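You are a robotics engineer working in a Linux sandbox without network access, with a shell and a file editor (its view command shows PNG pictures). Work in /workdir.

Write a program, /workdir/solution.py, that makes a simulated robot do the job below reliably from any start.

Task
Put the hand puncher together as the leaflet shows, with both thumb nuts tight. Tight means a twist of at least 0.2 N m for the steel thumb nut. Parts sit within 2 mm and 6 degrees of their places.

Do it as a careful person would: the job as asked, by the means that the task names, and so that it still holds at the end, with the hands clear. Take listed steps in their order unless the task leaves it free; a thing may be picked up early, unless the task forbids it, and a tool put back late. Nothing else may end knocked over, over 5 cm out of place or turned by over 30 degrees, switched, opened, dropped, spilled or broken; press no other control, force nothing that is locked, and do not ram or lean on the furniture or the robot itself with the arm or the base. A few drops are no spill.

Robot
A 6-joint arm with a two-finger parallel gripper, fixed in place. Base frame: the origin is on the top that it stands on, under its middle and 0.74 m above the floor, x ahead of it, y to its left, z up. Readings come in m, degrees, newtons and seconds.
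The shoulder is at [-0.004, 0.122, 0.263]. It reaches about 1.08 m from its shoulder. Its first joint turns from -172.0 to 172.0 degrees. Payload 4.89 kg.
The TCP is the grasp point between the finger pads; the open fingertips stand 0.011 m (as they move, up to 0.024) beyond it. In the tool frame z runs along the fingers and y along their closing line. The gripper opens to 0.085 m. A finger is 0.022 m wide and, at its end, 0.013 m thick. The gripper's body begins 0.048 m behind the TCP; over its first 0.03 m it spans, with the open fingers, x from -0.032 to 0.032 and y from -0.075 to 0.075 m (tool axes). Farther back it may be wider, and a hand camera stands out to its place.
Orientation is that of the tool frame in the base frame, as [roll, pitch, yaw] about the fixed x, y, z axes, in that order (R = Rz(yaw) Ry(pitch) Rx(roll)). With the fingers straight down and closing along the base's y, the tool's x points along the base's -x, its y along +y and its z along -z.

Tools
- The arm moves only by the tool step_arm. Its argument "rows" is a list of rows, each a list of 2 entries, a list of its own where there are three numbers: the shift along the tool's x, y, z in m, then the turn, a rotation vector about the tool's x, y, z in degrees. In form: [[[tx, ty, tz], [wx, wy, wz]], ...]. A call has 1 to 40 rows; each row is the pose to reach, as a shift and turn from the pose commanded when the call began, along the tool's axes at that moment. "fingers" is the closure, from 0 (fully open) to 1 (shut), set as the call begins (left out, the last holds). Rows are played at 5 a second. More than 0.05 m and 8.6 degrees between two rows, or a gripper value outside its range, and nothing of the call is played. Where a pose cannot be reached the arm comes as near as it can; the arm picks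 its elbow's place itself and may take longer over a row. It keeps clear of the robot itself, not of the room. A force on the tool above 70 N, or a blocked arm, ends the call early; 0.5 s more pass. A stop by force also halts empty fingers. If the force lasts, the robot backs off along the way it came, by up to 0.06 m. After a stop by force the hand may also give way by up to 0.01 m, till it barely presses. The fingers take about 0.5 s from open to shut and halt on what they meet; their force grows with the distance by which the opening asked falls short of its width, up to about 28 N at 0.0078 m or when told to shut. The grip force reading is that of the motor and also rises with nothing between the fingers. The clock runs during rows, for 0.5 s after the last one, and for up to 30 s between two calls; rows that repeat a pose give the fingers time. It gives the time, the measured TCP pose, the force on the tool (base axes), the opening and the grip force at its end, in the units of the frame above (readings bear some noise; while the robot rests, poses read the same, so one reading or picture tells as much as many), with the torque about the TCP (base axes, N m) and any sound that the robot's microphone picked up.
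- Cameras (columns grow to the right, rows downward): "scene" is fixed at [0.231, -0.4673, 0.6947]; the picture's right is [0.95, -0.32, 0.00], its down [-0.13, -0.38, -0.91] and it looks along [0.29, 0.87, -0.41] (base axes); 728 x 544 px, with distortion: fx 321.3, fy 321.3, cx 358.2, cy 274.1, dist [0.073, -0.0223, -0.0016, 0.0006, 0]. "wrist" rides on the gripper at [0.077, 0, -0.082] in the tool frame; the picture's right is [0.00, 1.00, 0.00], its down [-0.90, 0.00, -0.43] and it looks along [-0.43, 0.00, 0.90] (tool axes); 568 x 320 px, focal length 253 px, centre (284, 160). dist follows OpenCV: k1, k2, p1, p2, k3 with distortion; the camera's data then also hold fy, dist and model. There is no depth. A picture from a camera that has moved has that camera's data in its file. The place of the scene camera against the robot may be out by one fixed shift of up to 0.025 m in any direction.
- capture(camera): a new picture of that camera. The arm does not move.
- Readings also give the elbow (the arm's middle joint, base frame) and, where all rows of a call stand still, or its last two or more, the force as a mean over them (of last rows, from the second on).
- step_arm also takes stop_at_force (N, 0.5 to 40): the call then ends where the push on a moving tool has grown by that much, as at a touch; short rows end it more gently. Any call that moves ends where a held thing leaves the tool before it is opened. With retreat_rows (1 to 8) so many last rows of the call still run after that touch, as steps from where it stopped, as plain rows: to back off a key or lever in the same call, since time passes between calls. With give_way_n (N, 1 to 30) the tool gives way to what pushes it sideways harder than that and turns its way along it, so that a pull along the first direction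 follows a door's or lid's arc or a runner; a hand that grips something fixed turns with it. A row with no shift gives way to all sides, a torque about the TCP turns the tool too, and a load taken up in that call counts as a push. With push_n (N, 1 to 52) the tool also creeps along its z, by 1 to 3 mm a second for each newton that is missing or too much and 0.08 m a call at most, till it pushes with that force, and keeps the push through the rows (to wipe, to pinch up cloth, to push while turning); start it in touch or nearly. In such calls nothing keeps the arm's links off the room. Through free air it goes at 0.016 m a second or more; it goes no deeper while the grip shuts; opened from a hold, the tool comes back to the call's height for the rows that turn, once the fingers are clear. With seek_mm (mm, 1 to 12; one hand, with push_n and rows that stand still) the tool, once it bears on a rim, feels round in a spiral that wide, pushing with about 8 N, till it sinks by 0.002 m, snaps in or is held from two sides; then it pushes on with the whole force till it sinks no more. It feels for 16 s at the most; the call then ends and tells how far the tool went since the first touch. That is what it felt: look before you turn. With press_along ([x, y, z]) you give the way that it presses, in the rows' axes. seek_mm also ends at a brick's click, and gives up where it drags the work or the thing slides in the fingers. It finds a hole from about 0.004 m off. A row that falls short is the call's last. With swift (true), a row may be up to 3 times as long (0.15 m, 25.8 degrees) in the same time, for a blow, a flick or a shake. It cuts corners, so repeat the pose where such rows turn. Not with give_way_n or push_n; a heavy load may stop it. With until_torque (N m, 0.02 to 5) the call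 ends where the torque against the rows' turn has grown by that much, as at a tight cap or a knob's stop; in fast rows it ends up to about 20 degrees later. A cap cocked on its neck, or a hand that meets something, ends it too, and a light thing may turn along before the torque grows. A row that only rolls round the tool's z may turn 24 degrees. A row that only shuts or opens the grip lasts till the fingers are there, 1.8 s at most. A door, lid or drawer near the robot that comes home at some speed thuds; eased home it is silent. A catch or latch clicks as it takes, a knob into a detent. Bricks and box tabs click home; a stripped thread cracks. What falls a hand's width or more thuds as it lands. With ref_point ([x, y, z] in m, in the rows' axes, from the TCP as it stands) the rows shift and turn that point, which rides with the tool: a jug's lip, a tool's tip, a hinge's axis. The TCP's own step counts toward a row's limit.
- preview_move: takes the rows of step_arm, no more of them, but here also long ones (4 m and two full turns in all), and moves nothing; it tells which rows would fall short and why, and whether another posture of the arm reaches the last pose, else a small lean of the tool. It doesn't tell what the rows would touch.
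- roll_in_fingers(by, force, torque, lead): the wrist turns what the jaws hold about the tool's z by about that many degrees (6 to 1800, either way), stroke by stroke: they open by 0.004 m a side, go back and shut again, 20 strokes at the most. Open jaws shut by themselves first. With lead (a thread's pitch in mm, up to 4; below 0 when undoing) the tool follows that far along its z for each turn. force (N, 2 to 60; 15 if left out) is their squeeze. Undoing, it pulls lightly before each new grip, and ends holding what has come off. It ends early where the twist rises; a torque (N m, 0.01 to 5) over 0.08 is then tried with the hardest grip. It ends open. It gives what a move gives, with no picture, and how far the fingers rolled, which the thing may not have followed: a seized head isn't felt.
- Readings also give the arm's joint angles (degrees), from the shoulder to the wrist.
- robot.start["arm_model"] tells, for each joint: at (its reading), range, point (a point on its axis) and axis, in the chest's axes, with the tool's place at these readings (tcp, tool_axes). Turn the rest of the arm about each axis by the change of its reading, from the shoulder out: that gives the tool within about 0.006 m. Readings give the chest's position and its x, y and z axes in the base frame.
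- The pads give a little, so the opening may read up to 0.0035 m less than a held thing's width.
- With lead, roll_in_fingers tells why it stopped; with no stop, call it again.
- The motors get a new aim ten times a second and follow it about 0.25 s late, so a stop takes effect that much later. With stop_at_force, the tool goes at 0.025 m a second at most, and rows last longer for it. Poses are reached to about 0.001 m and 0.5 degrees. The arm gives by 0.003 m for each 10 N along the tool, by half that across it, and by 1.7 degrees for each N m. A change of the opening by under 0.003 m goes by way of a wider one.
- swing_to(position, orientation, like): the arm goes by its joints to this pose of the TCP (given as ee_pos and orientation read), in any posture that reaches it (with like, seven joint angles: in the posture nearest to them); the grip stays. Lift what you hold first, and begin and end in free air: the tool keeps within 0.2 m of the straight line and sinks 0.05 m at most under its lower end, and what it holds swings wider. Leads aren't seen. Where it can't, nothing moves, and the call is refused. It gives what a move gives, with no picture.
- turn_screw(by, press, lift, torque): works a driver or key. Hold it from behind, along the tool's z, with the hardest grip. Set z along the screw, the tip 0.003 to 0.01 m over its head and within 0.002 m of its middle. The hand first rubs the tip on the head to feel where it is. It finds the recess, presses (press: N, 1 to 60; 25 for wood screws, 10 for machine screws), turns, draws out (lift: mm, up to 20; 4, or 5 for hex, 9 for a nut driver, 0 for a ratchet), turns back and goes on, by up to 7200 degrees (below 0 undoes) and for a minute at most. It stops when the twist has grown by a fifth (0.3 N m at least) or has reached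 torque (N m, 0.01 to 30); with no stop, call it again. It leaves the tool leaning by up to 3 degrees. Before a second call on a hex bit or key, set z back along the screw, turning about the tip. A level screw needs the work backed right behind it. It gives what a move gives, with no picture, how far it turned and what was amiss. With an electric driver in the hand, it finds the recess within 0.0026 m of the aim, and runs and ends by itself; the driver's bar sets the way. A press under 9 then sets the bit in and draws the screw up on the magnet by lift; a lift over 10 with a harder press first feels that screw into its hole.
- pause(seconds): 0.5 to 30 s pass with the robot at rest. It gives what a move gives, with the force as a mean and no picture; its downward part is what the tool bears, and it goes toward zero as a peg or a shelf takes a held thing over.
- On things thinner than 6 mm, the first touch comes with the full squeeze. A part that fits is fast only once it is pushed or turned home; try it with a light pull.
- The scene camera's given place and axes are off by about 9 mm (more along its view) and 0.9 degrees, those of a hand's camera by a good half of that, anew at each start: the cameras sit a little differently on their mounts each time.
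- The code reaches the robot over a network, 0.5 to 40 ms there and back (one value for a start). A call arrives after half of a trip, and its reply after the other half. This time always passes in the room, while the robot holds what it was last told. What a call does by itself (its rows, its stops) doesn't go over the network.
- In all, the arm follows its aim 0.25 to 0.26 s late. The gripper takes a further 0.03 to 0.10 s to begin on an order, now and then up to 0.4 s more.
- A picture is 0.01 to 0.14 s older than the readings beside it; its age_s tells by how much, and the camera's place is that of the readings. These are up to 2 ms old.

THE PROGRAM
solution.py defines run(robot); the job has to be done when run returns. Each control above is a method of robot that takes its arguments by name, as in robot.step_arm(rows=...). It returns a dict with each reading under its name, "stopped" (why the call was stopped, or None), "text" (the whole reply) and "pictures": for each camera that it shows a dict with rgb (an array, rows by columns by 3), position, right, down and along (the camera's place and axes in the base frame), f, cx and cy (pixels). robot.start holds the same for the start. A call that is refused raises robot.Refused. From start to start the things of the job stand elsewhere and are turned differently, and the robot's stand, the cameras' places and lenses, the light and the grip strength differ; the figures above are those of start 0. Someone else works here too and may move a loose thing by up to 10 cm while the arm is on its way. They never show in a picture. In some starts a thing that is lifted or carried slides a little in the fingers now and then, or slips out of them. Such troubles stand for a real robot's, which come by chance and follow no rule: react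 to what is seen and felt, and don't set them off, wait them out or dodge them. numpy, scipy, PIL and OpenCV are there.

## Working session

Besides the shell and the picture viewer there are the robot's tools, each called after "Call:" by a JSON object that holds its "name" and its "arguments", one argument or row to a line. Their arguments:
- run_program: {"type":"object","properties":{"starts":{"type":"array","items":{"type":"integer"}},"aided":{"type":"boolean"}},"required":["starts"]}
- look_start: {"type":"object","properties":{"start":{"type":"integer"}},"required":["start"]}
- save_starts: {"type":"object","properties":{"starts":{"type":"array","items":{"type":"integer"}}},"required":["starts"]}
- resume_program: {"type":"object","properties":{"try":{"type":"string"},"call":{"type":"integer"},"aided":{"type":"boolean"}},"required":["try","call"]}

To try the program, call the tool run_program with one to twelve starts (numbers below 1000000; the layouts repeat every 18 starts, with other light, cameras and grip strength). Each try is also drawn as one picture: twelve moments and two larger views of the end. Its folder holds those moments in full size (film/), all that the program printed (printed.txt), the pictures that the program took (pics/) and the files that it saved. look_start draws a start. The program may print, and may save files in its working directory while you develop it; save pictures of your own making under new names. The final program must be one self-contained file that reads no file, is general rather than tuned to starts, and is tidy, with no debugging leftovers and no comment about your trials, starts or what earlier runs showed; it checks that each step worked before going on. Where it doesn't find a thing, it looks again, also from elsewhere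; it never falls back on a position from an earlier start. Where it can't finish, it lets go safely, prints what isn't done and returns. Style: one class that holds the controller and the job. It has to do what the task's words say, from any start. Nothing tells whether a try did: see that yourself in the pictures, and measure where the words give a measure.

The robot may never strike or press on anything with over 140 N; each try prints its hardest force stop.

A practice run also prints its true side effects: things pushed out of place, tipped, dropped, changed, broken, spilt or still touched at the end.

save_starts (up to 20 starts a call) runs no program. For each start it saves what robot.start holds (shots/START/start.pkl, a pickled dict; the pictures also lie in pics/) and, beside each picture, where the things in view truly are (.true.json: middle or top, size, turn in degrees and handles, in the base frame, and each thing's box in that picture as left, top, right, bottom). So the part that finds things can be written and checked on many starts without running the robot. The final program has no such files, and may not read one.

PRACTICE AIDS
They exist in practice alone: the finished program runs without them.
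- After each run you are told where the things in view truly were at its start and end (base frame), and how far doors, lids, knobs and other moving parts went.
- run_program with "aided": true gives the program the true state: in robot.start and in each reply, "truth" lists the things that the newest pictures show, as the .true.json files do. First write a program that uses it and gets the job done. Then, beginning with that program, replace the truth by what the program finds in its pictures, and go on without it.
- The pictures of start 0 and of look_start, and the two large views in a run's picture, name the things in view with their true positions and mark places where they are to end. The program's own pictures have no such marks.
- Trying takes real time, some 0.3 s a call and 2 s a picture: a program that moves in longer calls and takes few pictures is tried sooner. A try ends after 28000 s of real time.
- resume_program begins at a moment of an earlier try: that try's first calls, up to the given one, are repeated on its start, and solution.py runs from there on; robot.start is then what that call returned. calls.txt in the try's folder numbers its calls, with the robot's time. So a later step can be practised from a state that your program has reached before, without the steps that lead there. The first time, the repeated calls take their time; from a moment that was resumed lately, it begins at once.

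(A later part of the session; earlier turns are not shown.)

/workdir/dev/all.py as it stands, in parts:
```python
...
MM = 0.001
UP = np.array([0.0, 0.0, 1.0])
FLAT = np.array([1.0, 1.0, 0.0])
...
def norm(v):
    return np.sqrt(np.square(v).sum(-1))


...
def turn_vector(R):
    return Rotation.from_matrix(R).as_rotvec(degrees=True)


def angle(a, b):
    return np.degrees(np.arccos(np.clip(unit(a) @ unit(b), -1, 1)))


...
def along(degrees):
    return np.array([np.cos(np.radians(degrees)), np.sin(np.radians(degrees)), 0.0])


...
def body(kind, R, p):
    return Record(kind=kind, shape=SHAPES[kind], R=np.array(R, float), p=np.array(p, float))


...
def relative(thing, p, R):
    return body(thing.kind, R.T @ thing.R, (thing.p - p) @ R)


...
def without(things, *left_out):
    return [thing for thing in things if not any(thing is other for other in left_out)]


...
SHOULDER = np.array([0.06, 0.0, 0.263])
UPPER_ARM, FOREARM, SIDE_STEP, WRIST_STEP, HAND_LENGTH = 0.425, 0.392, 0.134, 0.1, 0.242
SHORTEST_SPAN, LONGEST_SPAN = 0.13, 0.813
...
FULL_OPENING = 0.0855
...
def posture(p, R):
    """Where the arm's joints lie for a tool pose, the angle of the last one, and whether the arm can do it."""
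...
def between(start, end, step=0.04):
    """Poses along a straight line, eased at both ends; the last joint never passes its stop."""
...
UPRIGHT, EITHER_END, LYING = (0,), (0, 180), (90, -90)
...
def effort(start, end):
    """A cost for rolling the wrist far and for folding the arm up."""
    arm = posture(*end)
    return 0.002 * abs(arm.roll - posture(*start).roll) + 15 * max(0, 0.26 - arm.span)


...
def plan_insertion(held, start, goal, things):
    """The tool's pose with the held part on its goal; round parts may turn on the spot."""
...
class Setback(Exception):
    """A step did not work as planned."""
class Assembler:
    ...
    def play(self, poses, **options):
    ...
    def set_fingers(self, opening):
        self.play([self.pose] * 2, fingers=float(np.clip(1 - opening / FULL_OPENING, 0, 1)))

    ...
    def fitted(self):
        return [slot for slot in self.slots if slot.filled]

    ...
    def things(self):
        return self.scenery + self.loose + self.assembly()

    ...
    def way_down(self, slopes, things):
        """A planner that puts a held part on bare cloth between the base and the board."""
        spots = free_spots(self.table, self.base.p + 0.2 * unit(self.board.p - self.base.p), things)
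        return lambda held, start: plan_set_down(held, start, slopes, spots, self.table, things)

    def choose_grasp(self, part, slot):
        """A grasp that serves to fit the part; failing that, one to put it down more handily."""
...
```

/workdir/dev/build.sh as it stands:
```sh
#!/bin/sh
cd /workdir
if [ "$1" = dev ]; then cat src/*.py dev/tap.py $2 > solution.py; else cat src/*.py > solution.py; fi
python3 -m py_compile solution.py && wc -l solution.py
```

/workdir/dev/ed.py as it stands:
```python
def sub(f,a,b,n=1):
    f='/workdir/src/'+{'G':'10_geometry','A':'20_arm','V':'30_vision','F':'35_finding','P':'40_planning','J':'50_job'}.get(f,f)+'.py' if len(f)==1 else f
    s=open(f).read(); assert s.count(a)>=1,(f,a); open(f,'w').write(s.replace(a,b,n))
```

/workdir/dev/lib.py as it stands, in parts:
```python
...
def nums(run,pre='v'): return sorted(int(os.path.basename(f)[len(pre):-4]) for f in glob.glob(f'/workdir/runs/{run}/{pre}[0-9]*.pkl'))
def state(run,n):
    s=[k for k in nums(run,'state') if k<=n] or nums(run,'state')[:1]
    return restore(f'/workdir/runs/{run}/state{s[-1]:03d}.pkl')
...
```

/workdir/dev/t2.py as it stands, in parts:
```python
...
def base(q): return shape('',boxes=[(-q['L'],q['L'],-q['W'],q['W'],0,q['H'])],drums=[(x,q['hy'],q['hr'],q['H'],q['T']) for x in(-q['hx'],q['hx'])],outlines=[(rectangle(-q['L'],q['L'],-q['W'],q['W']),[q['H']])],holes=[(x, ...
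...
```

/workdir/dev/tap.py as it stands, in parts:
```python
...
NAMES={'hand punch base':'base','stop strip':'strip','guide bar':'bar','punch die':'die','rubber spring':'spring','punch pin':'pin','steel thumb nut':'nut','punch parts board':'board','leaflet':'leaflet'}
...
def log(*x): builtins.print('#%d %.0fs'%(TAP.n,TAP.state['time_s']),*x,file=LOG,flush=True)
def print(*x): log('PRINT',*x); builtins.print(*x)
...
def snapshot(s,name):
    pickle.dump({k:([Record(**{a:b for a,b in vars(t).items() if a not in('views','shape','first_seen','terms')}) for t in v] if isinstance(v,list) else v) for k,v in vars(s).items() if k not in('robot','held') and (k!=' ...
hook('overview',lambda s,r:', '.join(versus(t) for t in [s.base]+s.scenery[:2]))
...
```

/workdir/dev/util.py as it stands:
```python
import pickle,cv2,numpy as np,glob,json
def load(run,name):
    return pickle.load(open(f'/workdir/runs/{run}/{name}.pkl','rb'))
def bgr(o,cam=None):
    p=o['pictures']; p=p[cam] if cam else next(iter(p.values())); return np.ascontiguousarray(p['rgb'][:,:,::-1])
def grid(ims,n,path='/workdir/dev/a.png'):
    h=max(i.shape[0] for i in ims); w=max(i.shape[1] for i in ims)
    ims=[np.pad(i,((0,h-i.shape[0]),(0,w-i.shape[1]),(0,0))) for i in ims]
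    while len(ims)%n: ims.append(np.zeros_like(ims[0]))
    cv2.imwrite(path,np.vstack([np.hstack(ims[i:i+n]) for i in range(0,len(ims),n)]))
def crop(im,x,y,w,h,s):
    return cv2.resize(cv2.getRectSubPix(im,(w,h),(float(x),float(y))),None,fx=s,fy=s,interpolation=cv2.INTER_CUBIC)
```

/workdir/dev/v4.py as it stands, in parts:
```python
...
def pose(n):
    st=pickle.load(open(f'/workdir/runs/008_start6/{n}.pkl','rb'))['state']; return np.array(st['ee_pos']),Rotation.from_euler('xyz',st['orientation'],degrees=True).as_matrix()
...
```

```bash
cd /workdir/dev; grep -n "SHORTEST_SPAN\|\.span" ../src/*.py; cat > /tmp/e.py <<'E'
from ed import sub
sub('A','SHORTEST_SPAN, LONGEST_SPAN = 0.13, 0.813','LONGEST_SPAN = 0.813')
sub('A','''    """Where the arm's joints lie for a tool pose, the angle of the last one, and whether the arm can do it."""''',
'''    """Where the arm's joints lie for a tool pose, the angle of the last one, and whether the arm can do it.

    Its `span` runs from the shoulder to the wrist; its `room` is how far the wrist keeps off the robot's stand.
    """''')
sub('A','''    part = min((UPPER_ARM ** 2 - FOREARM ** 2 + span ** 2) / (2 * span), UPPER_ARM)
''','''    part = min((UPPER_ARM ** 2 - FOREARM ** 2 + span ** 2) / (2 * span), UPPER_ARM)
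    room = norm((knuckle - SHOULDER) * FLAT) - np.interp(knuckle[2], [0.16, 0.21], [0.29, 0.17])
''')
sub('A','''roll=roll, span=span,
                  possible=SHORTEST_SPAN < span < LONGEST_SPAN and''','''roll=roll, span=span, room=room,
                  possible=room > 0 and span < LONGEST_SPAN and''')
sub('A','return SHORTEST_SPAN + 0.02 < arm.span < LONGEST_SPAN - 0.005 and','return arm.room > 0.015 and arm.span < LONGEST_SPAN - 0.005 and')
sub('P','posture(*steps[-1]).span < SHORTEST_SPAN + 0.02','posture(*steps[-1]).room < 0.015')
sub('P','''def plan_grasp(part, start, steepest, lowest, plan_release, things):
    """The best grasp that can be reached, and for which `plan_release` finds a way to let go."""''',
'''def plan_grasp(part, start, steepest, lowest, plan_release, things, failed=()):
    """The best grasp that can be reached, that is unlike the failed ones, and for which `plan_release` finds a way to let go."""''')
sub('P','''                    return release and (price + 3 * max(0, best_cover - cover) + effort(start, pose)
''','''                    repeats = sum(norm(p - pose[0]) < 0.012 and norm(turn_vector(R.T @ pose[1])) < 20 for p, R in failed)
                    return release and (price + 3 * max(0, best_cover - cover) + effort(start, pose) + 1.5 * repeats
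''')
sub('J','''lambda held, start: plan_insertion(held, start, goal, others), others)''','''lambda held, start: plan_insertion(held, start, goal, others), others, self.failed_grasps)''')
sub('J','''            grasp = plan_grasp(part, self.pose, 180, -1 if slopes == LYING else 2.5 * MM, self.way_down(slopes, others), others)
''','''            grasp = plan_grasp(part, self.pose, 180, -1 if slopes == LYING else 2.5 * MM,
                               self.way_down(slopes, others), others, self.failed_grasps)
''')
sub('J','self.scenery, self.loose = [], []','self.scenery, self.loose, self.failed_grasps = [], [], []')
sub('J','''        others = without(self.things(), part)
        self.set_fingers(grasp.opening)
''','''        """Takes a part as planned; the grasp counts as failed until the part is in the fingers."""
        others = without(self.things(), part)
        self.failed_grasps.append(grasp.pose)
        self.set_fingers(grasp.opening)
''')
sub('J','''        self.loose = without(self.loose, part)
        self.held.first_seen''','''        self.loose = without(self.loose, part)
        self.failed_grasps.pop()
        self.held.first_seen''')
sub('J','''        if stopped:
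            raise Setback(stopped)
''','''        if stopped or norm(start[0] - self.p) > 0.015:
            raise Setback(stopped or "the arm fell short of its aim")
''')
E
PYTHONPATH=. python3 /tmp/e.py; cat > drop.py <<'E'

_travel=Assembler.travel; DROPPED=set(); RNG=[]
def travel(self,pose):
    if not RNG: RNG.append(np.random.default_rng(int(abs(self.robot.start['pictures']['wrist']['rgb'].astype(int).sum()))))
    key=self.held and (self.held.kind,len(self.fitted()))
    if key and key not in DROPPED:
        DROPPED.add(key)
        legs=route(self.pose,pose,self.opening,self.things(),self.held)
        if legs and RNG[0].random()<.75:
            poses,start=[],self.pose
            for end,step in legs: poses+=between(start,end,step); start=end
            k=max(3,int((len(poses)-3)*RNG[0].uniform(.15,1)))
            self.play(poses[:k]); kind,self.held=self.held.kind,None
            log('DROP',kind,self.p,'from base',relative(body('die',np.eye(3),self.p),self.base.p,self.base.R).p*1000)
            self.play(poses[k:k+3],fingers=float(max(0,1-(self.opening+.008)/FULL_OPENING)))
            raise Setback('lab drop')
    _travel(self,pose)
Assembler.travel=travel
E
cat >> tap.py <<'E'
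_route=route
def route(start,end,opening,things,held):
    r=_route(start,end,opening,things,held)
    if held: log('    route',r and [round(l[0][0][2]*1000) for l in r],round(start[0][2]*1000))
    return r
E
cd ..; dev/build.sh dev
```

```text
../src/20_arm.py:7:SHORTEST_SPAN, LONGEST_SPAN = 0.13, 0.813
../src/20_arm.py:38:                  possible=SHORTEST_SPAN < span < LONGEST_SPAN and abs(roll) < ROLL_LIMIT)
../src/20_arm.py:44:    return SHORTEST_SPAN + 0.02 < arm.span < LONGEST_SPAN - 0.005 and abs(arm.roll) < ROLL_LIMIT - 5
../src/20_arm.py:122:    while p[2] > pose[0][2] and posture(p, R).span > LONGEST_SPAN - 0.002 and norm(p * FLAT) > 0.5:
../src/40_planning.py:133:    return 0.002 * abs(arm.roll - posture(*start).roll) + 15 * max(0, 0.26 - arm.span)
../src/40_planning.py:215:            if cover < 0.33 or not comfortable(pose) or posture(*steps[-1]).span < SHORTEST_SPAN + 0.02:
1724 solution.py
```

Call:
{"name": "run_program", "arguments": {
  "starts": [65,66,67,68],
  "aided": true
}}

```text
start 65: the program ran to its end; ended at 1448 s after 544 calls; force stops 0; side effects: none; picture: runs/019_start65/film.png
truly, at the start (base frame, m): hand punch base middle [0.425, -0.266, 0.027], turned 121.0 degrees; stop strip middle [0.753, -0.563, 0.016], turned -51.0 degrees; guide bar middle [0.685, -0.63, 0.016], turned 135.0 degrees; punch die middle [0.699, -0.442, 0.018], turned -55.0 degrees; rubber spring middle [0.566, -0.612, 0.01], turned -134.0 degrees; punch pin middle [0.625, -0.676, 0.024], turned -115.0 degrees; punch die middle [0.518, -0.524, 0.012], turned -135.0 degrees; rubber spring middle [0.575, -0.43, 0.01], turned -11.0 degrees; punch pin middle [0.465, -0.457, 0.024], turned -105.0 degrees; steel thumb nut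 middle [0.835, -0.688, 0.008], turned 153.0 degrees; steel thumb nut middle [0.902, -0.601, 0.008], turned -96.0 degrees; plate cleaner bottle middle [0.127, -0.651, 0.119], turned 150.0 degrees; large printing plate middle [0.013, -0.376, 0.0], turned 135.0 degrees
truly, at the end (base frame, m): hand punch base middle [0.424, -0.264, 0.027], turned 121.0 degrees; stop strip middle [0.413, -0.272, 0.024], turned 121.0 degrees; guide bar middle [0.422, -0.266, 0.038], turned 121.0 degrees; rubber spring middle [0.42, -0.228, 0.052], turned -133.0 degrees; punch pin middle [0.42, -0.228, 0.056], turned -115.0 degrees; rubber spring middle [0.456, -0.286, 0.052], turned -14.0 degrees; punch pin middle [0.455, -0.286, 0.056], turned -159.0 degrees; steel thumb nut middle [0.365, -0.208, 0.052], turned 10.0 degrees; steel thumb nut middle [0.445, -0.343, 0.052], turned 68.0 degrees
Setback: the strip is no longer in the fingers.
Setback: the pin is no longer in the fingers.
The hand puncher is assembled and both nuts are tight.

start 66: the program ran to its end; ended at 972 s after 474 calls; force stops 0; side effects: none; picture: runs/019_start66/film.png
truly, at the start (base frame, m): hand punch base middle [0.492, -0.282, 0.027], turned -92.0 degrees; stop strip middle [0.741, -0.575, 0.016], turned 135.0 degrees; guide bar middle [0.685, -0.63, 0.016], turned 135.0 degrees; punch die middle [0.813, -0.719, 0.009], turned -87.0 degrees; rubber spring middle [0.653, -0.327, 0.01], turned -23.0 degrees; punch pin middle [0.611, -0.397, 0.024], turned 120.0 degrees; punch die middle [0.899, -0.598, 0.009], turned -25.0 degrees; rubber spring middle [0.495, -0.509, 0.01], turned 25.0 degrees; punch pin middle [0.55, -0.455, 0.024], turned -43.0 degrees; steel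 thumb nut middle [0.388, -0.424, 0.008], turned -33.0 degrees; steel thumb nut middle [0.509, -0.613, 0.008], turned 119.0 degrees
truly, at the end (base frame, m): hand punch base middle [0.492, -0.282, 0.027], turned -92.0 degrees; stop strip middle [0.741, -0.575, 0.016], turned 135.0 degrees; guide bar middle [0.685, -0.63, 0.016], turned 135.0 degrees; punch die middle [0.851, -0.803, 0.009], turned -83.0 degrees; rubber spring middle [0.653, -0.327, 0.01], turned -23.0 degrees; punch pin middle [0.611, -0.397, 0.024], turned 120.0 degrees; punch die middle [0.478, -0.249, 0.02], turned -13.0 degrees; rubber spring middle [0.495, -0.509, 0.01], turned 25.0 degrees; punch pin middle [0.55, -0.455, 0.024], turned -43.0 degrees; steel thumb nut middle [0.388, -0.424, 0.008], turned -33.0 degrees; steel thumb nut middle [0.509, -0.613, 0.008], turned 119.0 degrees
Setback: the die is not between the fingers.
Setback: the die cannot be grasped as it lies.
Setback: the die cannot be grasped as it lies.
Setback: the die cannot be grasped as it lies.
Setback: the die cannot be grasped as it lies.
Setback: the die cannot be grasped as it lies.
Setback: the die cannot be grasped as it lies.
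Not done: fit a die, fit a strip, fit a bar, fit a nut, fit a nut, fit a spring, fit a spring, fit a pin, fit a pin, tighten a nut, tighten a nut.

start 67: the program ran to its end; ended at 1006 s after 349 calls; force stops 0; side effects: none; picture: runs/019_start67/film.png
truly, at the start (base frame, m): hand punch base middle [0.478, 0.027, 0.027], turned 42.0 degrees; stop strip middle [0.931, 0.037, 0.016], turned 178.0 degrees; guide bar middle [0.951, -0.036, 0.016], turned 1.0 degrees; punch die middle [0.847, -0.147, 0.009], turned 61.0 degrees; rubber spring middle [0.638, -0.143, 0.01], turned -33.0 degrees; punch pin middle [0.974, 0.109, 0.033], turned -98.0 degrees; punch die middle [1.103, 0.116, 0.009], turned 126.0 degrees; rubber spring middle [0.705, -0.092, 0.01], turned -36.0 degrees; punch pin middle [0.761, 0.119, 0.033], turned -27.0 degrees; steel thumb nut middle [0.676, -0.003, 0.008], turned 9.0 degrees; steel thumb nut middle [0.648, 0.11, 0.008], turned -179.0 degrees
truly, at the end (base frame, m): hand punch base middle [0.473, 0.029, 0.027], turned 44.0 degrees; stop strip middle [0.465, 0.038, 0.024], turned 44.0 degrees; guide bar middle [0.471, 0.031, 0.038], turned 45.0 degrees; rubber spring middle [0.459, -0.006, 0.052], turned -29.0 degrees; punch pin middle [0.507, 0.042, 0.056], turned -113.0 degrees; rubber spring middle [0.507, 0.042, 0.052], turned -30.0 degrees; punch pin middle [0.459, -0.005, 0.056], turned -44.0 degrees; steel thumb nut middle [0.514, 0.099, 0.052], turned -19.0 degrees; steel thumb nut middle [0.402, -0.009, 0.052], turned 138.0 degrees
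The hand puncher is assembled and both nuts are tight.

start 68: the program ran to its end; ended at 1381 s after 475 calls; force stops 0; side effects: none; picture: runs/019_start68/film.png
truly, at the start (base frame, m): hand punch base middle [0.545, 0.132, 0.027], turned -155.0 degrees; stop strip middle [1.061, 0.194, 0.014], turned 166.0 degrees; guide bar middle [0.93, 0.039, 0.016], turned 180.0 degrees; punch die middle [0.717, 0.19, 0.011], turned -92.0 degrees; rubber spring middle [1.078, 0.029, 0.01], turned -34.0 degrees; punch pin middle [0.842, -0.029, 0.024], turned 173.0 degrees; punch die middle [0.763, -0.017, 0.009], turned -5.0 degrees; rubber spring middle [0.597, 0.014, 0.01], turned -158.0 degrees; punch pin middle [0.639, 0.015, 0.024], turned -92.0 degrees; steel thumb nut middle [0.892, 0.224, 0.009], turned -97.0 degrees; steel thumb nut middle [0.813, 0.173, 0.017], turned -55.0 degrees
truly, at the end (base frame, m): hand punch base middle [0.544, 0.132, 0.027], turned -156.0 degrees; guide bar middle [0.545, 0.129, 0.038], turned -156.0 degrees; punch die middle [0.569, 0.16, 0.02], turned -69.0 degrees; rubber spring middle [0.507, 0.132, 0.052], turned 9.0 degrees; punch pin middle [0.507, 0.132, 0.056], turned -178.0 degrees; punch die middle [0.507, 0.132, 0.02], turned -1.0 degrees; rubber spring middle [0.569, 0.16, 0.052], turned -128.0 degrees; punch pin middle [0.569, 0.16, 0.056], turned -64.0 degrees; steel thumb nut middle [0.482, 0.08, 0.052], turned 85.0 degrees; steel thumb nut middle [0.624, 0.145, 0.052], turned -139.0 degrees
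truly, parts that move: plate cleaner flip lid turns from 0 (shut) to 140 (open) degrees: 125 at the start, 125 to 125 on the way, 125 at the end
Setback: the nut is no longer in the fingers.
The hand puncher is assembled and both nuts are tight.
```

```bash
cd /workdir; grep -v -E 'overview|see_held|calibrate|locate_base|seated' runs/019_start66/log.txt | cut -c1-150 | head -24; python3 dev/sum.py 019 | grep -v '^66' | cut -c1-150; grep -h "between the fingers\|not where it was" runs/*/printed.txt -H | cut -c1-110
```

```text
#29 48s survey board 0.76 t0/0 d[0.0 0.3 -0.5] y0.0, leaflet 0.82 t0/0 d[-0.3 -4.3 -0.5] y-0.3, strip 0.91 t0/0 d[-0.3 0.6 -0.5] y0.0, bar 0.85 t0/0 d
#33 85s inspect die 0.83 t0/0 d[0.1 -0.8 -0.5] r1.08 cpu1
#33 85s choose_grasp direct False lean 36 slant 36 open 36 cost 1.56 cpu1
#41 99s pick support 0.73 open 21.8 die t0/0 d[-0.9 0.1 -0.5] arm [ 0.45  0.78 -0.6 ] cpu0
#41 99s     route [90, 90, 57] 28
#46 116s set_down at [ 411.24 -514.92    0.14] tilt 0 low 0.9 cpu0
#51 126s inspect die 0.84 t0/0 d[-0.1 -0.3 -0.5] r0.66 cpu1
#51 126s choose_grasp direct True lean 0 slant 0 open 36 cost 0.01 cpu0
#59 139s pick support 0.71 open 21.4 die t0/0 d[0.0 -0.7 -0.5] arm [-0.12 -0.71  1.  ] cpu0
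#59 139s     route [70, 103, 103] 33
#65 154s lower_into True [ 0.1  -0.15 -0.27] cpu0
#76 170s inspect die 0.86 t0/0 d[-0.4 0.2 -0.5] r1.08 cpu1
#76 170s choose_grasp direct False lean 39 slant 39 open 36 cost 1.63 cpu1
#81 182s PRINT Setback: the die is not between the fingers.
#123 247s survey Traceback (most recent call last):
  File "solution.py", line 1689, in new
    try: log(name,after(self,r,*a,**k),'cpu%.0f'%(time.process_time()-t))
                  ~~~~~^^^^^^^^^^^^^^^
  File "solution.py", line 1700, in <lambda>
    hook('survey',lambda s,r,*a:snapshot(s,'state')+', '.join(versus(t) for t in s.scenery[:2]+s.loose))
                                ~~~~~~~~^^^^^^^^^^^
  File "solution.py", line 1697, in snapshot
    pickle.dump({k:([Record(**{a:b for a,b in vars(t).items() if a not in('views','shape','first_seen','terms')}) for t in v] if isinstance(v,list) el
                                              ~~~~^^^
65 #30 survey !!nut 0.70 t22/0 d[3.8 0.1 -1.1]
65 #30 survey nut 0.68 t0/0 d[1.7 -1.7 -0.7]
65 #114 251s PRINT Setback: the strip is no longer in the fingers.
65 #163 survey !!nut 0.71 t21/0 d[3.2 0.3 -0.2]
65 #285 734s seated ok | support 0.65 colour 0.92 nut t2/0 d[-0.9 0.3 -1.0] off [-0.59  0.1  -0.4 ] cpu0
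65 #426 1233s PRINT Setback: the pin is no longer in the fingers.
65 #489 inspect pin 0.59 t94/93 d[0.3 -0.5 -0.3]
67 #30 survey die 0.75 t0/0 d[0.8 -2.7 -0.5]
68 #227 628s PRINT Setback: the nut is no longer in the fingers.
68 #268 survey !!nut 0.75 t0/16 d[-1.7 0.0 -1.6]
runs/009_start18/printed.txt:Setback: the pin is not where it was.
runs/009_start19/printed.txt:Setback: the die is not between the fingers.
runs/009_start27/printed.txt:Setback: the pin is not between the fingers.
runs/009_start27/printed.txt:Setback: the pin is not between the fingers.
runs/010_start27/printed.txt:Setback: the strip is not between the fingers.
runs/010_start34/printed.txt:Setback: the strip is not between the fingers.
runs/013_start54/printed.txt:Setback: the nut is not where it was.
runs/013_start56/printed.txt:Setback: the spring is not between the fingers.
runs/016_start57/printed.txt:Setback: the base is not where it was.
runs/016_start58/printed.txt:Setback: the nut is not where it was.
runs/016_start58/printed.txt:Setback: the nut is not where it was.
runs/016_start58/printed.txt:Setback: the nut is not where it was.
runs/016_start58/printed.txt:Setback: the nut is not where it was.
runs/016_start58/printed.txt:Setback: the nut is not where it was.
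runs/016_start64/printed.txt:Setback: the die is not between the fingers.
runs/017_start57/printed.txt:Setback: the nut is not between the fingers.
runs/017_start57/printed.txt:Setback: the nut is not between the fingers.
runs/019_start66/printed.txt:Setback: the die is not between the fingers.
```

```bash
cd /workdir; grep -B3 -A1 "held thing left" runs/019_start6[58]/log.txt | cut -c14-150; grep -h route runs/019_start67/log.txt | cut -c1-80; grep -h "locate_base" runs/019_start67/log.txt | cut -c1-100 | head -20
```

```text
t65/log.txt-#113 249s see_held [-0.42  0.15 -0.19] [0.   0.24 0.3 ] model: strip t0/0 d[-0.2 0.3 -0.4] y0.3 open 22.0 cpu0
t65/log.txt-#113 249s pick support 0.79 open 22.0 strip t0/0 d[-0.2 0.3 -0.4] y0.3 arm [-0.05 -0.82  0.1 ] cpu0
t65/log.txt-#113 249s     route [90, 90, 57] 36
t65/log.txt:#114 251s     step_arm  stopped in row 9: the held thing left the tool; the commanded pose is   [-0.2 -0.7  0.5]
t65/log.txt-#114 251s PRINT Setback: the strip is no longer in the fingers.

t65/log.txt-#425 1230s see_held [-1.35  0.07  1.64] [ 0.07  0.21 -0.  ] model: pin t0/0 d[-0.3 0.3 0.4] open 28.3 cpu0
t65/log.txt-#425 1230s pick support 0.64 open 28.3 pin t0/0 d[-0.3 0.3 0.4] arm [0.48 0.72 0.25] cpu0
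t65/log.txt-#425 1230s     route [130, 132, 132] 54
t65/log.txt:#426 1233s     step_arm  stopped in row 15: the held thing left the tool; the commanded pose is  [-0.3 -0.1 -0.2]
t65/log.txt-#426 1233s PRINT Setback: the pin is no longer in the fingers.

t68/log.txt-#226 626s see_held [-0.57  0.06 -0.13] [ 0.   -1.36  0.  ] model: nut t0/1 d[-0.1 0.0 -0.6] open 26.1 cpu0
t68/log.txt-#226 626s pick support 0.74 open 26.1 nut t0/1 d[-0.1 0.0 -0.6] arm [-1.8   0.44 -0.11] cpu0
t68/log.txt-#226 626s     route [100, 100, 96] 26
t68/log.txt:#227 628s     step_arm  stopped in row 11: the held thing left the tool; the commanded pose is  [-0.1  0.1  0.5]
t68/log.txt-#227 628s PRINT Setback: the nut is no longer in the fingers.
#42 92s     route [70, 101, 101] 31
#68 151s     route [100, 100, 58] 28
#85 190s     route [70, 102, 102] 32
#115 246s     route [110, 110, 97] 36
#144 309s     route [90, 92, 92] 31
#171 374s     route [100, 100, 96] 26
#198 567s     route [100, 100, 95] 25
#257 834s     route [60, 99, 99] 29
#282 879s     route [60, 99, 99] 29
#306 918s     route [130, 132, 132] 63
#332 969s     route [120, 132, 132] 63
#45 102s locate_base support 0.96 base t0/0 d[-0.2 0.0 -0.1] y0.3 cpu0
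#55 118s locate_base support 0.94 base t0/0 d[-0.4 -0.1 -0.1] y0.3 cpu0
#88 197s locate_base support 0.91 base t0/0 d[0.1 -0.5 -0.1] y0.3 cpu0
#100 219s locate_base support 0.93 base t0/0 d[0.0 -0.0 -0.1] y0.4 cpu0
#118 256s locate_base support 0.98 base t0/0 d[-0.5 -0.4 -0.1] y0.3 cpu0
#128 279s locate_base support 0.93 base t0/0 d[-0.2 -0.5 -0.1] y0.3 cpu0
#147 317s locate_base support 0.98 base t0/0 d[-0.5 -0.4 -0.1] y0.3 cpu0
#159 354s locate_base support 0.87 base t0/0 d[0.1 -0.3 -0.1] y-0.0 cpu0
#174 381s locate_base support 0.85 base t0/0 d[0.4 -0.5 -0.1] y0.0 cpu0
#186 546s locate_base support 0.92 base t0/0 d[0.6 -0.2 -0.1] y0.6 cpu0
#201 574s locate_base support 0.96 base t0/0 d[0.0 -0.1 -0.1] y0.4 cpu0
#212 724s locate_base support 0.89 base t0/0 d[0.5 -0.8 -0.1] y0.4 cpu0
#216 730s locate_base support 0.92 base t0/0 d[0.9 -0.6 -0.1] y-0.1 cpu0
#229 769s locate_base support 0.92 base t0/0 d[0.4 -0.1 -0.1] y-0.3 cpu0
#233 775s locate_base support 0.90 base t0/0 d[0.0 -0.4 -0.1] y-0.1 cpu0
#245 812s locate_base support 0.88 base t0/0 d[0.6 -0.3 -0.1] y0.2 cpu0
#260 840s locate_base support 0.95 base t0/0 d[0.2 -0.0 -0.1] y0.1 cpu0
#270 856s locate_base support 0.90 base t0/0 d[0.1 -0.4 -0.1] y-0.0 cpu0
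#285 886s locate_base support 0.93 base t0/0 d[0.4 0.5 -0.1] y-0.0 cpu0
#295 902s locate_base support 0.93 base t0/0 d[0.6 0.7 -0.1] y-0.0 cpu0
```

```bash
cd /workdir/dev; sed -i "s/if k not in('robot','held')/if k not in('robot','held','failed_grasps')/" tap.py; cat > t34.py <<'E'
from lib import *
import re
for f in sorted(glob.glob('/workdir/runs/0*/log.txt')):
    run=f.split('/')[-2]
    for l in open(f):
        m=re.match(r'#(\d+) .*the (\w+) is not (between|where)',l)
        if not m or m[2]=='base': continue
        n=int(m[1]); N=nums(run)
        def T(ks): 
            out={}
            for k in ks:
                for t in pickle.load(open(f'/workdir/runs/{run}/v{k:03d}.pkl','rb')).get('truth',[]):
                    if NAMES.get(t['name'])==m[2]: out[tuple(np.round(t['centre'],2))]=t
            return out
        b=T([k for k in N if k<n][-3:]); a=T([k for k in N if k>n][:22])
        gone=[t for k,t in b.items() if not any(norm(np.array(k)-j)<.02 for j in a)]; new=[t for k,t in a.items() if not any(norm(np.array(k)-j)<.02 for j in b)]
        print(run,n,m[2],[(t['centre'],t['tilt'],round(norm(np.array(t['centre'][:2])),2)) for t in gone],'->',[(t['centre'],t['tilt'],round(norm(np.array(t['centre'][:2])),2)) for t in new if gone and norm(np.array(t['centre'])-gone[0]['centre'])<.13])
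E
python3 t34.py | sed 's/np.float64//g'
```

```text
009_start18 508 pin [([0.833, 0.209, 0.016], 55, (0.86)), ([0.491, 0.104, 0.091], 12, (0.5))] -> []
009_start19 38 die [([0.791, -0.079, 0.018], 0, (0.79))] -> [([0.815, -0.032, 0.018], 0, (0.82))]
009_start27 523 pin [] -> []
009_start27 560 pin [] -> []
010_start27 42 strip [([0.811, -0.504, 0.016], 0, (0.95))] -> [([0.871, -0.471, 0.016], 0, (0.99)), ([0.791, -0.412, 0.016], 0, (0.89))]
010_start34 103 strip [([0.907, -0.499, 0.016], 0, (1.04))] -> [([0.942, -0.45, 0.016], 0, (1.04))]
013_start54 239 nut [] -> []
013_start56 274 spring [([0.601, -0.418, 0.01], 0, (0.73))] -> [([0.603, -0.365, 0.01], 0, (0.7))]
016_start58 596 nut [] -> []
016_start58 671 nut [] -> []
016_start58 746 nut [] -> []
016_start58 821 nut [] -> []
016_start58 896 nut [] -> []
016_start64 53 die [([0.646, -0.474, 0.018], 0, (0.8))] -> [([0.592, -0.505, 0.018], 0, (0.78))]
017_start57 120 nut [([0.683, -0.133, 0.008], 0, (0.7))] -> [([0.7, -0.076, 0.008], 0, (0.7))]
017_start57 715 nut [] -> []
019_start66 81 die [([0.813, -0.719, 0.009], 0, (1.09))] -> [([0.851, -0.803, 0.009], 0, (1.17))]
```

```bash
cd /workdir/dev; cat > t35.py <<'E'
from lib import *
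import time
a=state('019_start67',30); a.failed_grasps=[]; a.loose=[]; a.scenery=[a.scenery[1]]
for kind in ('die','nut','spring','pin'):
  for way in (0,):
    for r in np.arange(1.10,1.2,.01):
        part=body(kind,np.eye(3),r*along(way)); t=time.time()
        g,_=a.choose_grasp(part,None)
        if not g: print(kind,way,'fails at %.2f'%r,'%.0fs'%(time.time()-t)); break
        last=angle(g.R[:,2],-UP)
    print(last)
import pickle
for s in range(18):
    f=sorted(glob.glob(f'/workdir/shots/{s}/*.true.json')+glob.glob(f'/workdir/shots/{s}/pics/*.true.json'))
    import json
    T={}
    for g in f:
        d=json.load(open(g)); d=d if isinstance(d,list) else d.get('things',d)
        for t in d:
            if t['name'] in NAMES and NAMES[t['name']] in('die','nut','spring','pin'): T[tuple(t['centre'])]=NAMES[t['name']]
    print(s,len(T),[(k,round(float(norm(np.array(c[:2])-[.06,0])+.06),2)) for c,k in T.items() if norm(np.array(c[:2])-[.06,0])>.97])
E
python3 t35.py
```

```text
die 0 fails at 1.13 1s
48.00000000000002
nut 0 fails at 1.13 2s
48.00000000000002
spring 0 fails at 1.13 1s
48.00000000000002
pin 0 fails at 1.14 1s
50.999999999999986
0 8 [('die', 1.1)]
1 8 []
2 8 [('pin', 1.06)]
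3 8 [('die', 1.11)]
4 8 []
5 8 []
6 8 [('die', 1.11)]
7 8 [('die', 1.11)]
8 8 [('die', 1.06)]
9 8 [('die', 1.09), ('die', 1.1)]
10 8 [('nut', 1.1)]
11 7 [('nut', 1.09)]
12 8 [('die', 1.1), ('die', 1.09)]
13 8 [('die', 1.11)]
14 8 [('spring', 1.08)]
15 8 []
16 8 []
17 8 []
```

```bash
cd /workdir
dev/build.sh dev
```

```text
1724 solution.py
```

Call:
{"name": "run_program", "arguments": {
  "starts": [69,70,71,72,73,74,75,76],
  "aided": true
}}

```text
start 69: the program ran to its end; ended at 1163 s after 411 calls; force stops 0; side effects: none; picture: runs/020_start69/film.png
truly, at the start (base frame, m): hand punch base middle [0.616, 0.027, 0.027], turned -93.0 degrees; stop strip middle [1.091, 0.145, 0.012], turned -150.0 degrees; guide bar middle [0.93, -0.011, 0.016], turned 180.0 degrees; punch die middle [0.974, -0.095, 0.009], turned -154.0 degrees; rubber spring middle [0.703, 0.162, 0.01], turned -71.0 degrees; punch pin middle [0.926, 0.123, 0.033], turned 86.0 degrees; punch die middle [0.823, 0.046, 0.018], turned -1.0 degrees; rubber spring middle [0.7, 0.081, 0.01], turned -136.0 degrees; punch pin middle [0.525, 0.036, 0.024], turned 109.0 degrees; steel thumb nut middle [0.787, 0.18, 0.008], turned 20.0 degrees; steel thumb nut middle [0.701, 0.022, 0.008], turned -178.0 degrees; punch parts board middle [0.89, 0.06, 0.021], turned 180.0 degrees
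truly, at the end (base frame, m): hand punch base middle [0.614, 0.027, 0.027], turned -93.0 degrees; stop strip middle [0.626, 0.026, 0.024], turned -93.0 degrees; guide bar middle [0.617, 0.026, 0.038], turned -93.0 degrees; rubber spring middle [0.597, -0.007, 0.052], turned -84.0 degrees; punch pin middle [0.597, -0.007, 0.056], turned 72.0 degrees; rubber spring middle [0.6, 0.061, 0.052], turned -130.0 degrees; punch pin middle [0.601, 0.061, 0.056], turned 117.0 degrees; steel thumb nut middle [0.631, -0.052, 0.052], turned -19.0 degrees; steel thumb nut middle [0.64, 0.104, 0.052], turned 165.0 degrees
truly, parts that move: plate cleaner flip lid turns from 0 (shut) to 140 (open) degrees: 125 at the start, 125 to 125 on the way, 125 at the end
Setback: the strip is no longer in the fingers.
The hand puncher is assembled and both nuts are tight.

start 70: the program ran to its end; ended at 1390 s after 523 calls; force stops 1, the hardest at 72 N; side effects: none; picture: runs/020_start70/film.png
truly, at the start (base frame, m): hand punch base middle [0.597, -0.198, 0.027], turned 24.0 degrees; stop strip middle [0.907, -0.499, 0.016], turned 136.0 degrees; guide bar middle [0.88, -0.625, 0.016], turned 165.0 degrees; punch die middle [0.8, -0.369, 0.018], turned 123.0 degrees; rubber spring middle [0.722, -0.242, 0.01], turned 177.0 degrees; punch pin middle [0.742, -0.446, 0.035], turned 136.0 degrees; punch die middle [0.782, -0.469, 0.018], turned -129.0 degrees; rubber spring middle [0.728, -0.551, 0.01], turned -48.0 degrees; punch pin middle [0.615, -0.465, 0.024], turned 42.0 degrees; steel thumb nut middle [0.853, -0.32, 0.017], turned -95.0 degrees; steel thumb nut middle [0.68, -0.407, 0.008], turned -179.0 degrees; plate cleaner cap middle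 [0.269, -0.58, 0.231], turned 150.0 degrees; plate cleaner flip lid middle [0.254, -0.606, 0.254], turned to 125.0 degrees (shut 0.0, open 140.0); plate cleaner bottle middle [0.269, -0.58, 0.119], turned 150.0 degrees; large printing plate middle [0.155, -0.305, 0.0], turned 135.0 degrees
truly, at the end (base frame, m): hand punch base middle [0.596, -0.196, 0.027], turned 24.0 degrees; stop strip middle [0.59, -0.186, 0.024], turned 24.0 degrees; guide bar middle [0.595, -0.194, 0.038], turned 24.0 degrees; rubber spring middle [0.571, -0.224, 0.052], turned 161.0 degrees; punch pin middle [0.634, -0.197, 0.056], turned 126.0 degrees; rubber spring middle [0.634, -0.197, 0.052], turned -22.0 degrees; punch pin middle [0.571, -0.224, 0.056], turned 46.0 degrees; steel thumb nut middle [0.658, -0.145, 0.052], turned -119.0 degrees; steel thumb nut middle [0.515, -0.208, 0.052], turned 160.0 degrees
truly, parts that move: plate cleaner flip lid turns from 0 (shut) to 140 (open) degrees: 125 at the start, 125 to 125 on the way, 125 at the end
Setback: the pin is not between the fingers.
Setback: stopped in row 8: the force on the tool passed its limit at 72 N (the readings are from after the stop); the commanded pose is now the measured one.
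The hand puncher is assembled and both nuts are tight.

start 71: the program ran to its end; ended at 980 s after 344 calls; force stops 0; side effects: none; picture: runs/020_start71/film.png
truly, at the start (base frame, m): hand punch base middle [0.501, 0.112, 0.027], turned 130.0 degrees; stop strip middle [1.074, 0.167, 0.013], turned 42.0 degrees; guide bar middle [0.93, 0.039, 0.016], turned 180.0 degrees; punch die middle [0.9, -0.033, 0.009], turned 97.0 degrees; rubber spring middle [0.799, 0.168, 0.019], turned -75.0 degrees; punch pin middle [0.958, -0.054, 0.024], turned 45.0 degrees; punch die middle [0.616, -0.067, 0.009], turned -123.0 degrees; rubber spring middle [0.819, 0.228, 0.01], turned 2.0 degrees; punch pin middle [0.742, 0.14, 0.033], turned -25.0 degrees; steel thumb nut middle [0.668, 0.0, 0.008], turned 132.0 degrees; steel thumb nut middle [0.665, 0.198, 0.008], turned -26.0 degrees; plate cleaner cap middle [0.55, -0.37, 0.231], turned -165.0 degrees; plate cleaner flip lid middle [0.558, -0.399, 0.254], turned to 125.0 degrees (shut 0.0, open 140.0); plate cleaner bottle middle [0.55, -0.37, 0.119], turned -165.0 degrees; large printing plate middle [0.276, -0.256, 0.0], turned -180.0 degrees
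truly, at the end (base frame, m): hand punch base middle [0.499, 0.112, 0.027], turned 130.0 degrees; stop strip middle [0.49, 0.104, 0.024], turned 130.0 degrees; guide bar middle [0.497, 0.11, 0.038], turned 130.0 degrees; rubber spring middle [0.533, 0.095, 0.052], turned -85.0 degrees; punch pin middle [0.489, 0.147, 0.056], turned 55.0 degrees; rubber spring middle [0.488, 0.147, 0.052], turned -7.0 degrees; punch pin middle [0.533, 0.095, 0.056], turned -34.0 degrees; steel thumb nut middle [0.432, 0.157, 0.052], turned 113.0 degrees; steel thumb nut middle [0.533, 0.038, 0.052], turned -62.0 degrees
truly, parts that move: plate cleaner flip lid turns from 0 (shut) to 140 (open) degrees: 125 at the start, 125 to 125 on the way, 125 at the end
The hand puncher is assembled and both nuts are tight.

start 72: the program ran to its end; ended at 1092 s after 368 calls; force stops 0; side effects: none; picture: runs/020_start72/film.png
truly, at the start (base frame, m): hand punch base middle [0.455, 0.092, 0.027], turned 171.0 degrees; stop strip middle [0.936, 0.107, 0.016], turned 177.0 degrees; guide bar middle [0.974, -0.001, 0.016], turned 162.0 degrees; punch die middle [0.801, -0.056, 0.009], turned -116.0 degrees; rubber spring middle [0.584, 0.0, 0.01], turned -10.0 degrees; punch pin middle [0.955, 0.212, 0.024], turned -128.0 degrees; punch die middle [1.091, 0.12, 0.009], turned -179.0 degrees; rubber spring middle [0.669, 0.119, 0.01], turned -77.0 degrees; punch pin middle [0.833, 0.209, 0.016], turned 176.0 degrees; steel thumb nut middle [0.692, -0.003, 0.008], turned 81.0 degrees; steel thumb nut middle [0.616, 0.134, 0.008], turned 78.0 degrees; plate cleaner cap middle [0.55, -0.37, 0.231], turned -165.0 degrees; plate cleaner flip lid middle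 [0.558, -0.399, 0.254], turned to 125.0 degrees (shut 0.0, open 140.0); plate cleaner bottle middle [0.55, -0.37, 0.119], turned -165.0 degrees; large printing plate middle [0.276, -0.256, 0.0], turned -180.0 degrees
truly, at the end (base frame, m): hand punch base middle [0.454, 0.092, 0.027], turned 170.0 degrees; stop strip middle [0.451, 0.08, 0.024], turned 170.0 degrees; guide bar middle [0.453, 0.09, 0.038], turned 170.0 degrees; rubber spring middle [0.489, 0.102, 0.052], turned 5.0 degrees; punch pin middle [0.422, 0.113, 0.056], turned -137.0 degrees; rubber spring middle [0.422, 0.113, 0.052], turned -86.0 degrees; punch pin middle [0.489, 0.102, 0.056], turned -165.0 degrees; steel thumb nut middle [0.373, 0.084, 0.052], turned 65.0 degrees; steel thumb nut middle [0.527, 0.057, 0.052], turned 9.0 degrees
truly, parts that move: plate cleaner flip lid turns from 0 (shut) to 140 (open) degrees: 125 at the start, 125 to 125 on the way, 125 at the end
The hand puncher is assembled and both nuts are tight.

start 73: the program ran to its end; ended at 1041 s after 362 calls; force stops 0; side effects: none; picture: runs/020_start73/film.png
truly, at the start (base frame, m): hand punch base middle [0.49, 0.054, 0.027], turned 173.0 degrees; stop strip middle [0.997, 0.085, 0.015], turned -38.0 degrees; guide bar middle [0.934, -0.113, 0.014], turned 153.0 degrees; punch die middle [0.791, -0.079, 0.018], turned 62.0 degrees; rubber spring middle [0.78, -0.13, 0.01], turned 40.0 degrees; punch pin middle [0.527, -0.077, 0.024], turned 56.0 degrees; punch die middle [0.869, 0.126, 0.009], turned -144.0 degrees; rubber spring middle [0.612, -0.14, 0.01], turned 113.0 degrees; punch pin middle [0.65, -0.04, 0.014], turned -93.0 degrees; steel thumb nut middle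 [0.666, -0.105, 0.008], turned 69.0 degrees; steel thumb nut middle [0.793, 0.069, 0.017], turned -82.0 degrees; plate cleaner cap middle [0.5, -0.47, 0.231], turned -165.0 degrees; plate cleaner bottle middle [0.5, -0.47, 0.119], turned -165.0 degrees; plate cleaner flip lid middle [0.508, -0.499, 0.254], turned to 125.0 degrees (shut 0.0, open 140.0); large printing plate middle [0.226, -0.356, 0.0], turned -180.0 degrees; leaflet middle [0.793, -0.325, 0.133], turned -174.0 degrees
truly, at the end (base frame, m): hand punch base middle [0.49, 0.054, 0.027], turned 172.0 degrees; stop strip middle [0.488, 0.041, 0.024], turned 172.0 degrees; guide bar middle [0.49, 0.05, 0.038], turned 172.0 degrees; rubber spring middle [0.459, 0.072, 0.052], turned 55.0 degrees; punch pin middle [0.526, 0.064, 0.056], turned 68.0 degrees; rubber spring middle [0.526, 0.064, 0.052], turned 128.0 degrees; punch pin middle [0.459, 0.072, 0.056], turned -131.0 degrees; steel thumb nut middle [0.564, 0.022, 0.052], turned 57.0 degrees; steel thumb nut middle [0.41, 0.043, 0.052], turned -117.0 degrees
truly, parts that move: plate cleaner flip lid turns from 0 (shut) to 140 (open) degrees: 125 at the start, 125 to 125 on the way, 125 at the end
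The hand puncher is assembled and both nuts are tight.

start 74: the program ran to its end; ended at 1344 s after 512 calls; force stops 0; side effects: none; picture: runs/020_start74/film.png
truly, at the start (base frame, m): hand punch base middle [0.541, -0.181, 0.027], turned -40.0 degrees; stop strip middle [0.902, -0.59, 0.014], turned 135.0 degrees; guide bar middle [0.756, -0.559, 0.016], turned 135.0 degrees; punch die middle [0.744, -0.627, 0.009], turned -57.0 degrees; rubber spring middle [0.601, -0.418, 0.01], turned 167.0 degrees; punch pin middle [0.556, -0.448, 0.024], turned 158.0 degrees; punch die middle [0.646, -0.318, 0.009], turned 143.0 degrees; rubber spring middle [0.825, -0.489, 0.019], turned -92.0 degrees; punch pin middle [0.924, -0.497, 0.033], turned 89.0 degrees; steel thumb nut middle [0.584, -0.334, 0.008], turned 81.0 degrees; steel thumb nut middle [0.696, -0.242, 0.008], turned -34.0 degrees
truly, at the end (base frame, m): hand punch base middle [0.538, -0.18, 0.027], turned -39.0 degrees; guide bar middle [0.539, -0.177, 0.038], turned -39.0 degrees; punch die middle [0.555, -0.213, 0.02], turned -46.0 degrees; rubber spring middle [0.501, -0.17, 0.052], turned -171.0 degrees; punch pin middle [0.501, -0.17, 0.056], turned 179.0 degrees; punch die middle [0.502, -0.17, 0.02], turned 167.0 degrees; rubber spring middle [0.554, -0.213, 0.052], turned -84.0 degrees; punch pin middle [0.554, -0.213, 0.056], turned 90.0 degrees; steel thumb nut middle [0.491, -0.114, 0.052], turned 84.0 degrees; steel thumb nut middle [0.612, -0.213, 0.052], turned 132.0 degrees
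Setback: the strip is no longer in the fingers.
Setback: the bar is no longer in the fingers.
The hand puncher is assembled and both nuts are tight.

start 75: the program ran to its end; ended at 1150 s after 492 calls; force stops 0; side effects: none; picture: runs/020_start75/film.png
truly, at the start (base frame, m): hand punch base middle [0.445, 0.005, 0.027], turned -162.0 degrees; stop strip middle [0.93, 0.017, 0.016], turned 180.0 degrees; guide bar middle [0.965, -0.087, 0.016], turned 175.0 degrees; punch die middle [0.928, 0.065, 0.018], turned -64.0 degrees; rubber spring middle [0.739, 0.126, 0.01], turned -54.0 degrees; punch pin middle [0.906, 0.127, 0.024], turned 117.0 degrees; punch die middle [1.113, 0.048, 0.009], turned -151.0 degrees; rubber spring middle [0.64, 0.124, 0.01], turned -109.0 degrees; punch pin middle [0.636, -0.094, 0.024], turned -41.0 degrees; steel thumb nut middle [0.642, -0.006, 0.008], turned 168.0 degrees; steel thumb nut middle [0.762, -0.144, 0.008], turned -23.0 degrees; punch parts board middle [0.89, 0.01, 0.021], turned 180.0 degrees; plate cleaner cap middle [0.55, -0.47, 0.231], turned -165.0 degrees
truly, at the end (base frame, m): hand punch base middle [0.444, 0.006, 0.027], turned -162.0 degrees; guide bar middle [0.446, 0.003, 0.038], turned -162.0 degrees; punch die middle [0.471, 0.03, 0.02], turned -87.0 degrees; rubber spring middle [0.739, 0.126, 0.01], turned -54.0 degrees; punch pin middle [0.906, 0.127, 0.024], turned 117.0 degrees; punch die middle [0.407, 0.009, 0.02], turned 101.0 degrees; rubber spring middle [0.64, 0.124, 0.01], turned -109.0 degrees; punch pin middle [0.611, -0.185, 0.015], turned -14.0 degrees; steel thumb nut middle [0.525, 0.01, 0.053], turned -123.0 degrees; steel thumb nut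 middle [0.612, -0.077, 0.013], turned 21.0 degrees
truly, parts that move: plate cleaner flip lid turns from 0 (shut) to 140 (open) degrees: 125 at the start, 125 to 125 on the way, 125 at the end
Setback: the die is no longer in the fingers.
Setback: the leaflet is nowhere to be seen.
Setback: the nut is no longer in the fingers.
Setback: the nut is no longer in the fingers.
Setback: there is no clear way for the arm.
Setback: there is no clear way for the arm.
Setback: the leaflet is nowhere to be seen.
Setback: the leaflet is nowhere to be seen.
Setback: the leaflet is nowhere to be seen.
Setback: the leaflet is nowhere to be seen.
Not done: fit a nut, fit a spring, fit a spring, fit a pin, fit a pin, tighten a nut, tighten a nut.

start 76: the program ran to its end; ended at 1007 s after 329 calls; force stops 0; side effects: none; picture: runs/020_start76/film.png
truly, at the start (base frame, m): hand punch base middle [0.493, 0.013, 0.027], turned -94.0 degrees; stop strip middle [0.88, 0.004, 0.016], turned 178.0 degrees; guide bar middle [0.985, -0.077, 0.016], turned 178.0 degrees; punch die middle [0.765, -0.207, 0.009], turned 43.0 degrees; rubber spring middle [0.797, -0.053, 0.019], turned 84.0 degrees; punch pin middle [0.792, 0.061, 0.033], turned 130.0 degrees; punch die middle [0.676, 0.121, 0.009], turned 46.0 degrees; rubber spring middle [1.027, 0.075, 0.01], turned -103.0 degrees; punch pin middle [0.65, -0.052, 0.024], turned 14.0 degrees; steel thumb nut middle [0.797, -0.149, 0.008], turned 170.0 degrees; steel thumb nut middle [0.623, -0.117, 0.008], turned -34.0 degrees; plate cleaner cap middle [0.5, -0.47, 0.231], turned -165.0 degrees; plate cleaner bottle middle [0.5, -0.47, 0.119], turned -165.0 degrees; plate cleaner flip lid middle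 [0.508, -0.499, 0.254], turned to 125.0 degrees (shut 0.0, open 140.0); punch parts board middle [0.84, -0.002, 0.021], turned 178.0 degrees; leaflet middle [0.807, -0.356, 0.133], turned -177.0 degrees
truly, at the end (base frame, m): hand punch base middle [0.49, 0.014, 0.027], turned -94.0 degrees; stop strip middle [0.503, 0.013, 0.024], turned -94.0 degrees; guide bar middle [0.493, 0.014, 0.038], turned -94.0 degrees; rubber spring middle [0.478, 0.049, 0.052], turned 90.0 degrees; punch pin middle [0.473, -0.019, 0.056], turned 116.0 degrees; rubber spring middle [0.473, -0.019, 0.052], turned -155.0 degrees; punch pin middle [0.477, 0.049, 0.056], turned 20.0 degrees; steel thumb nut middle [0.507, -0.065, 0.052], turned 133.0 degrees; steel thumb nut middle [0.518, 0.09, 0.052], turned -128.0 degrees; plate cleaner cap middle [0.5, -0.47, 0.231], turned -165.0 degrees; plate cleaner flip lid middle [0.508, -0.499, 0.254], turned to 125.0 degrees (shut 0.0, open 140.0)
truly, parts that move: plate cleaner flip lid turns from 0 (shut) to 140 (open) degrees: 125 at the start, 125 to 125 on the way, 125 at the end
The hand puncher is assembled and both nuts are tight.
```

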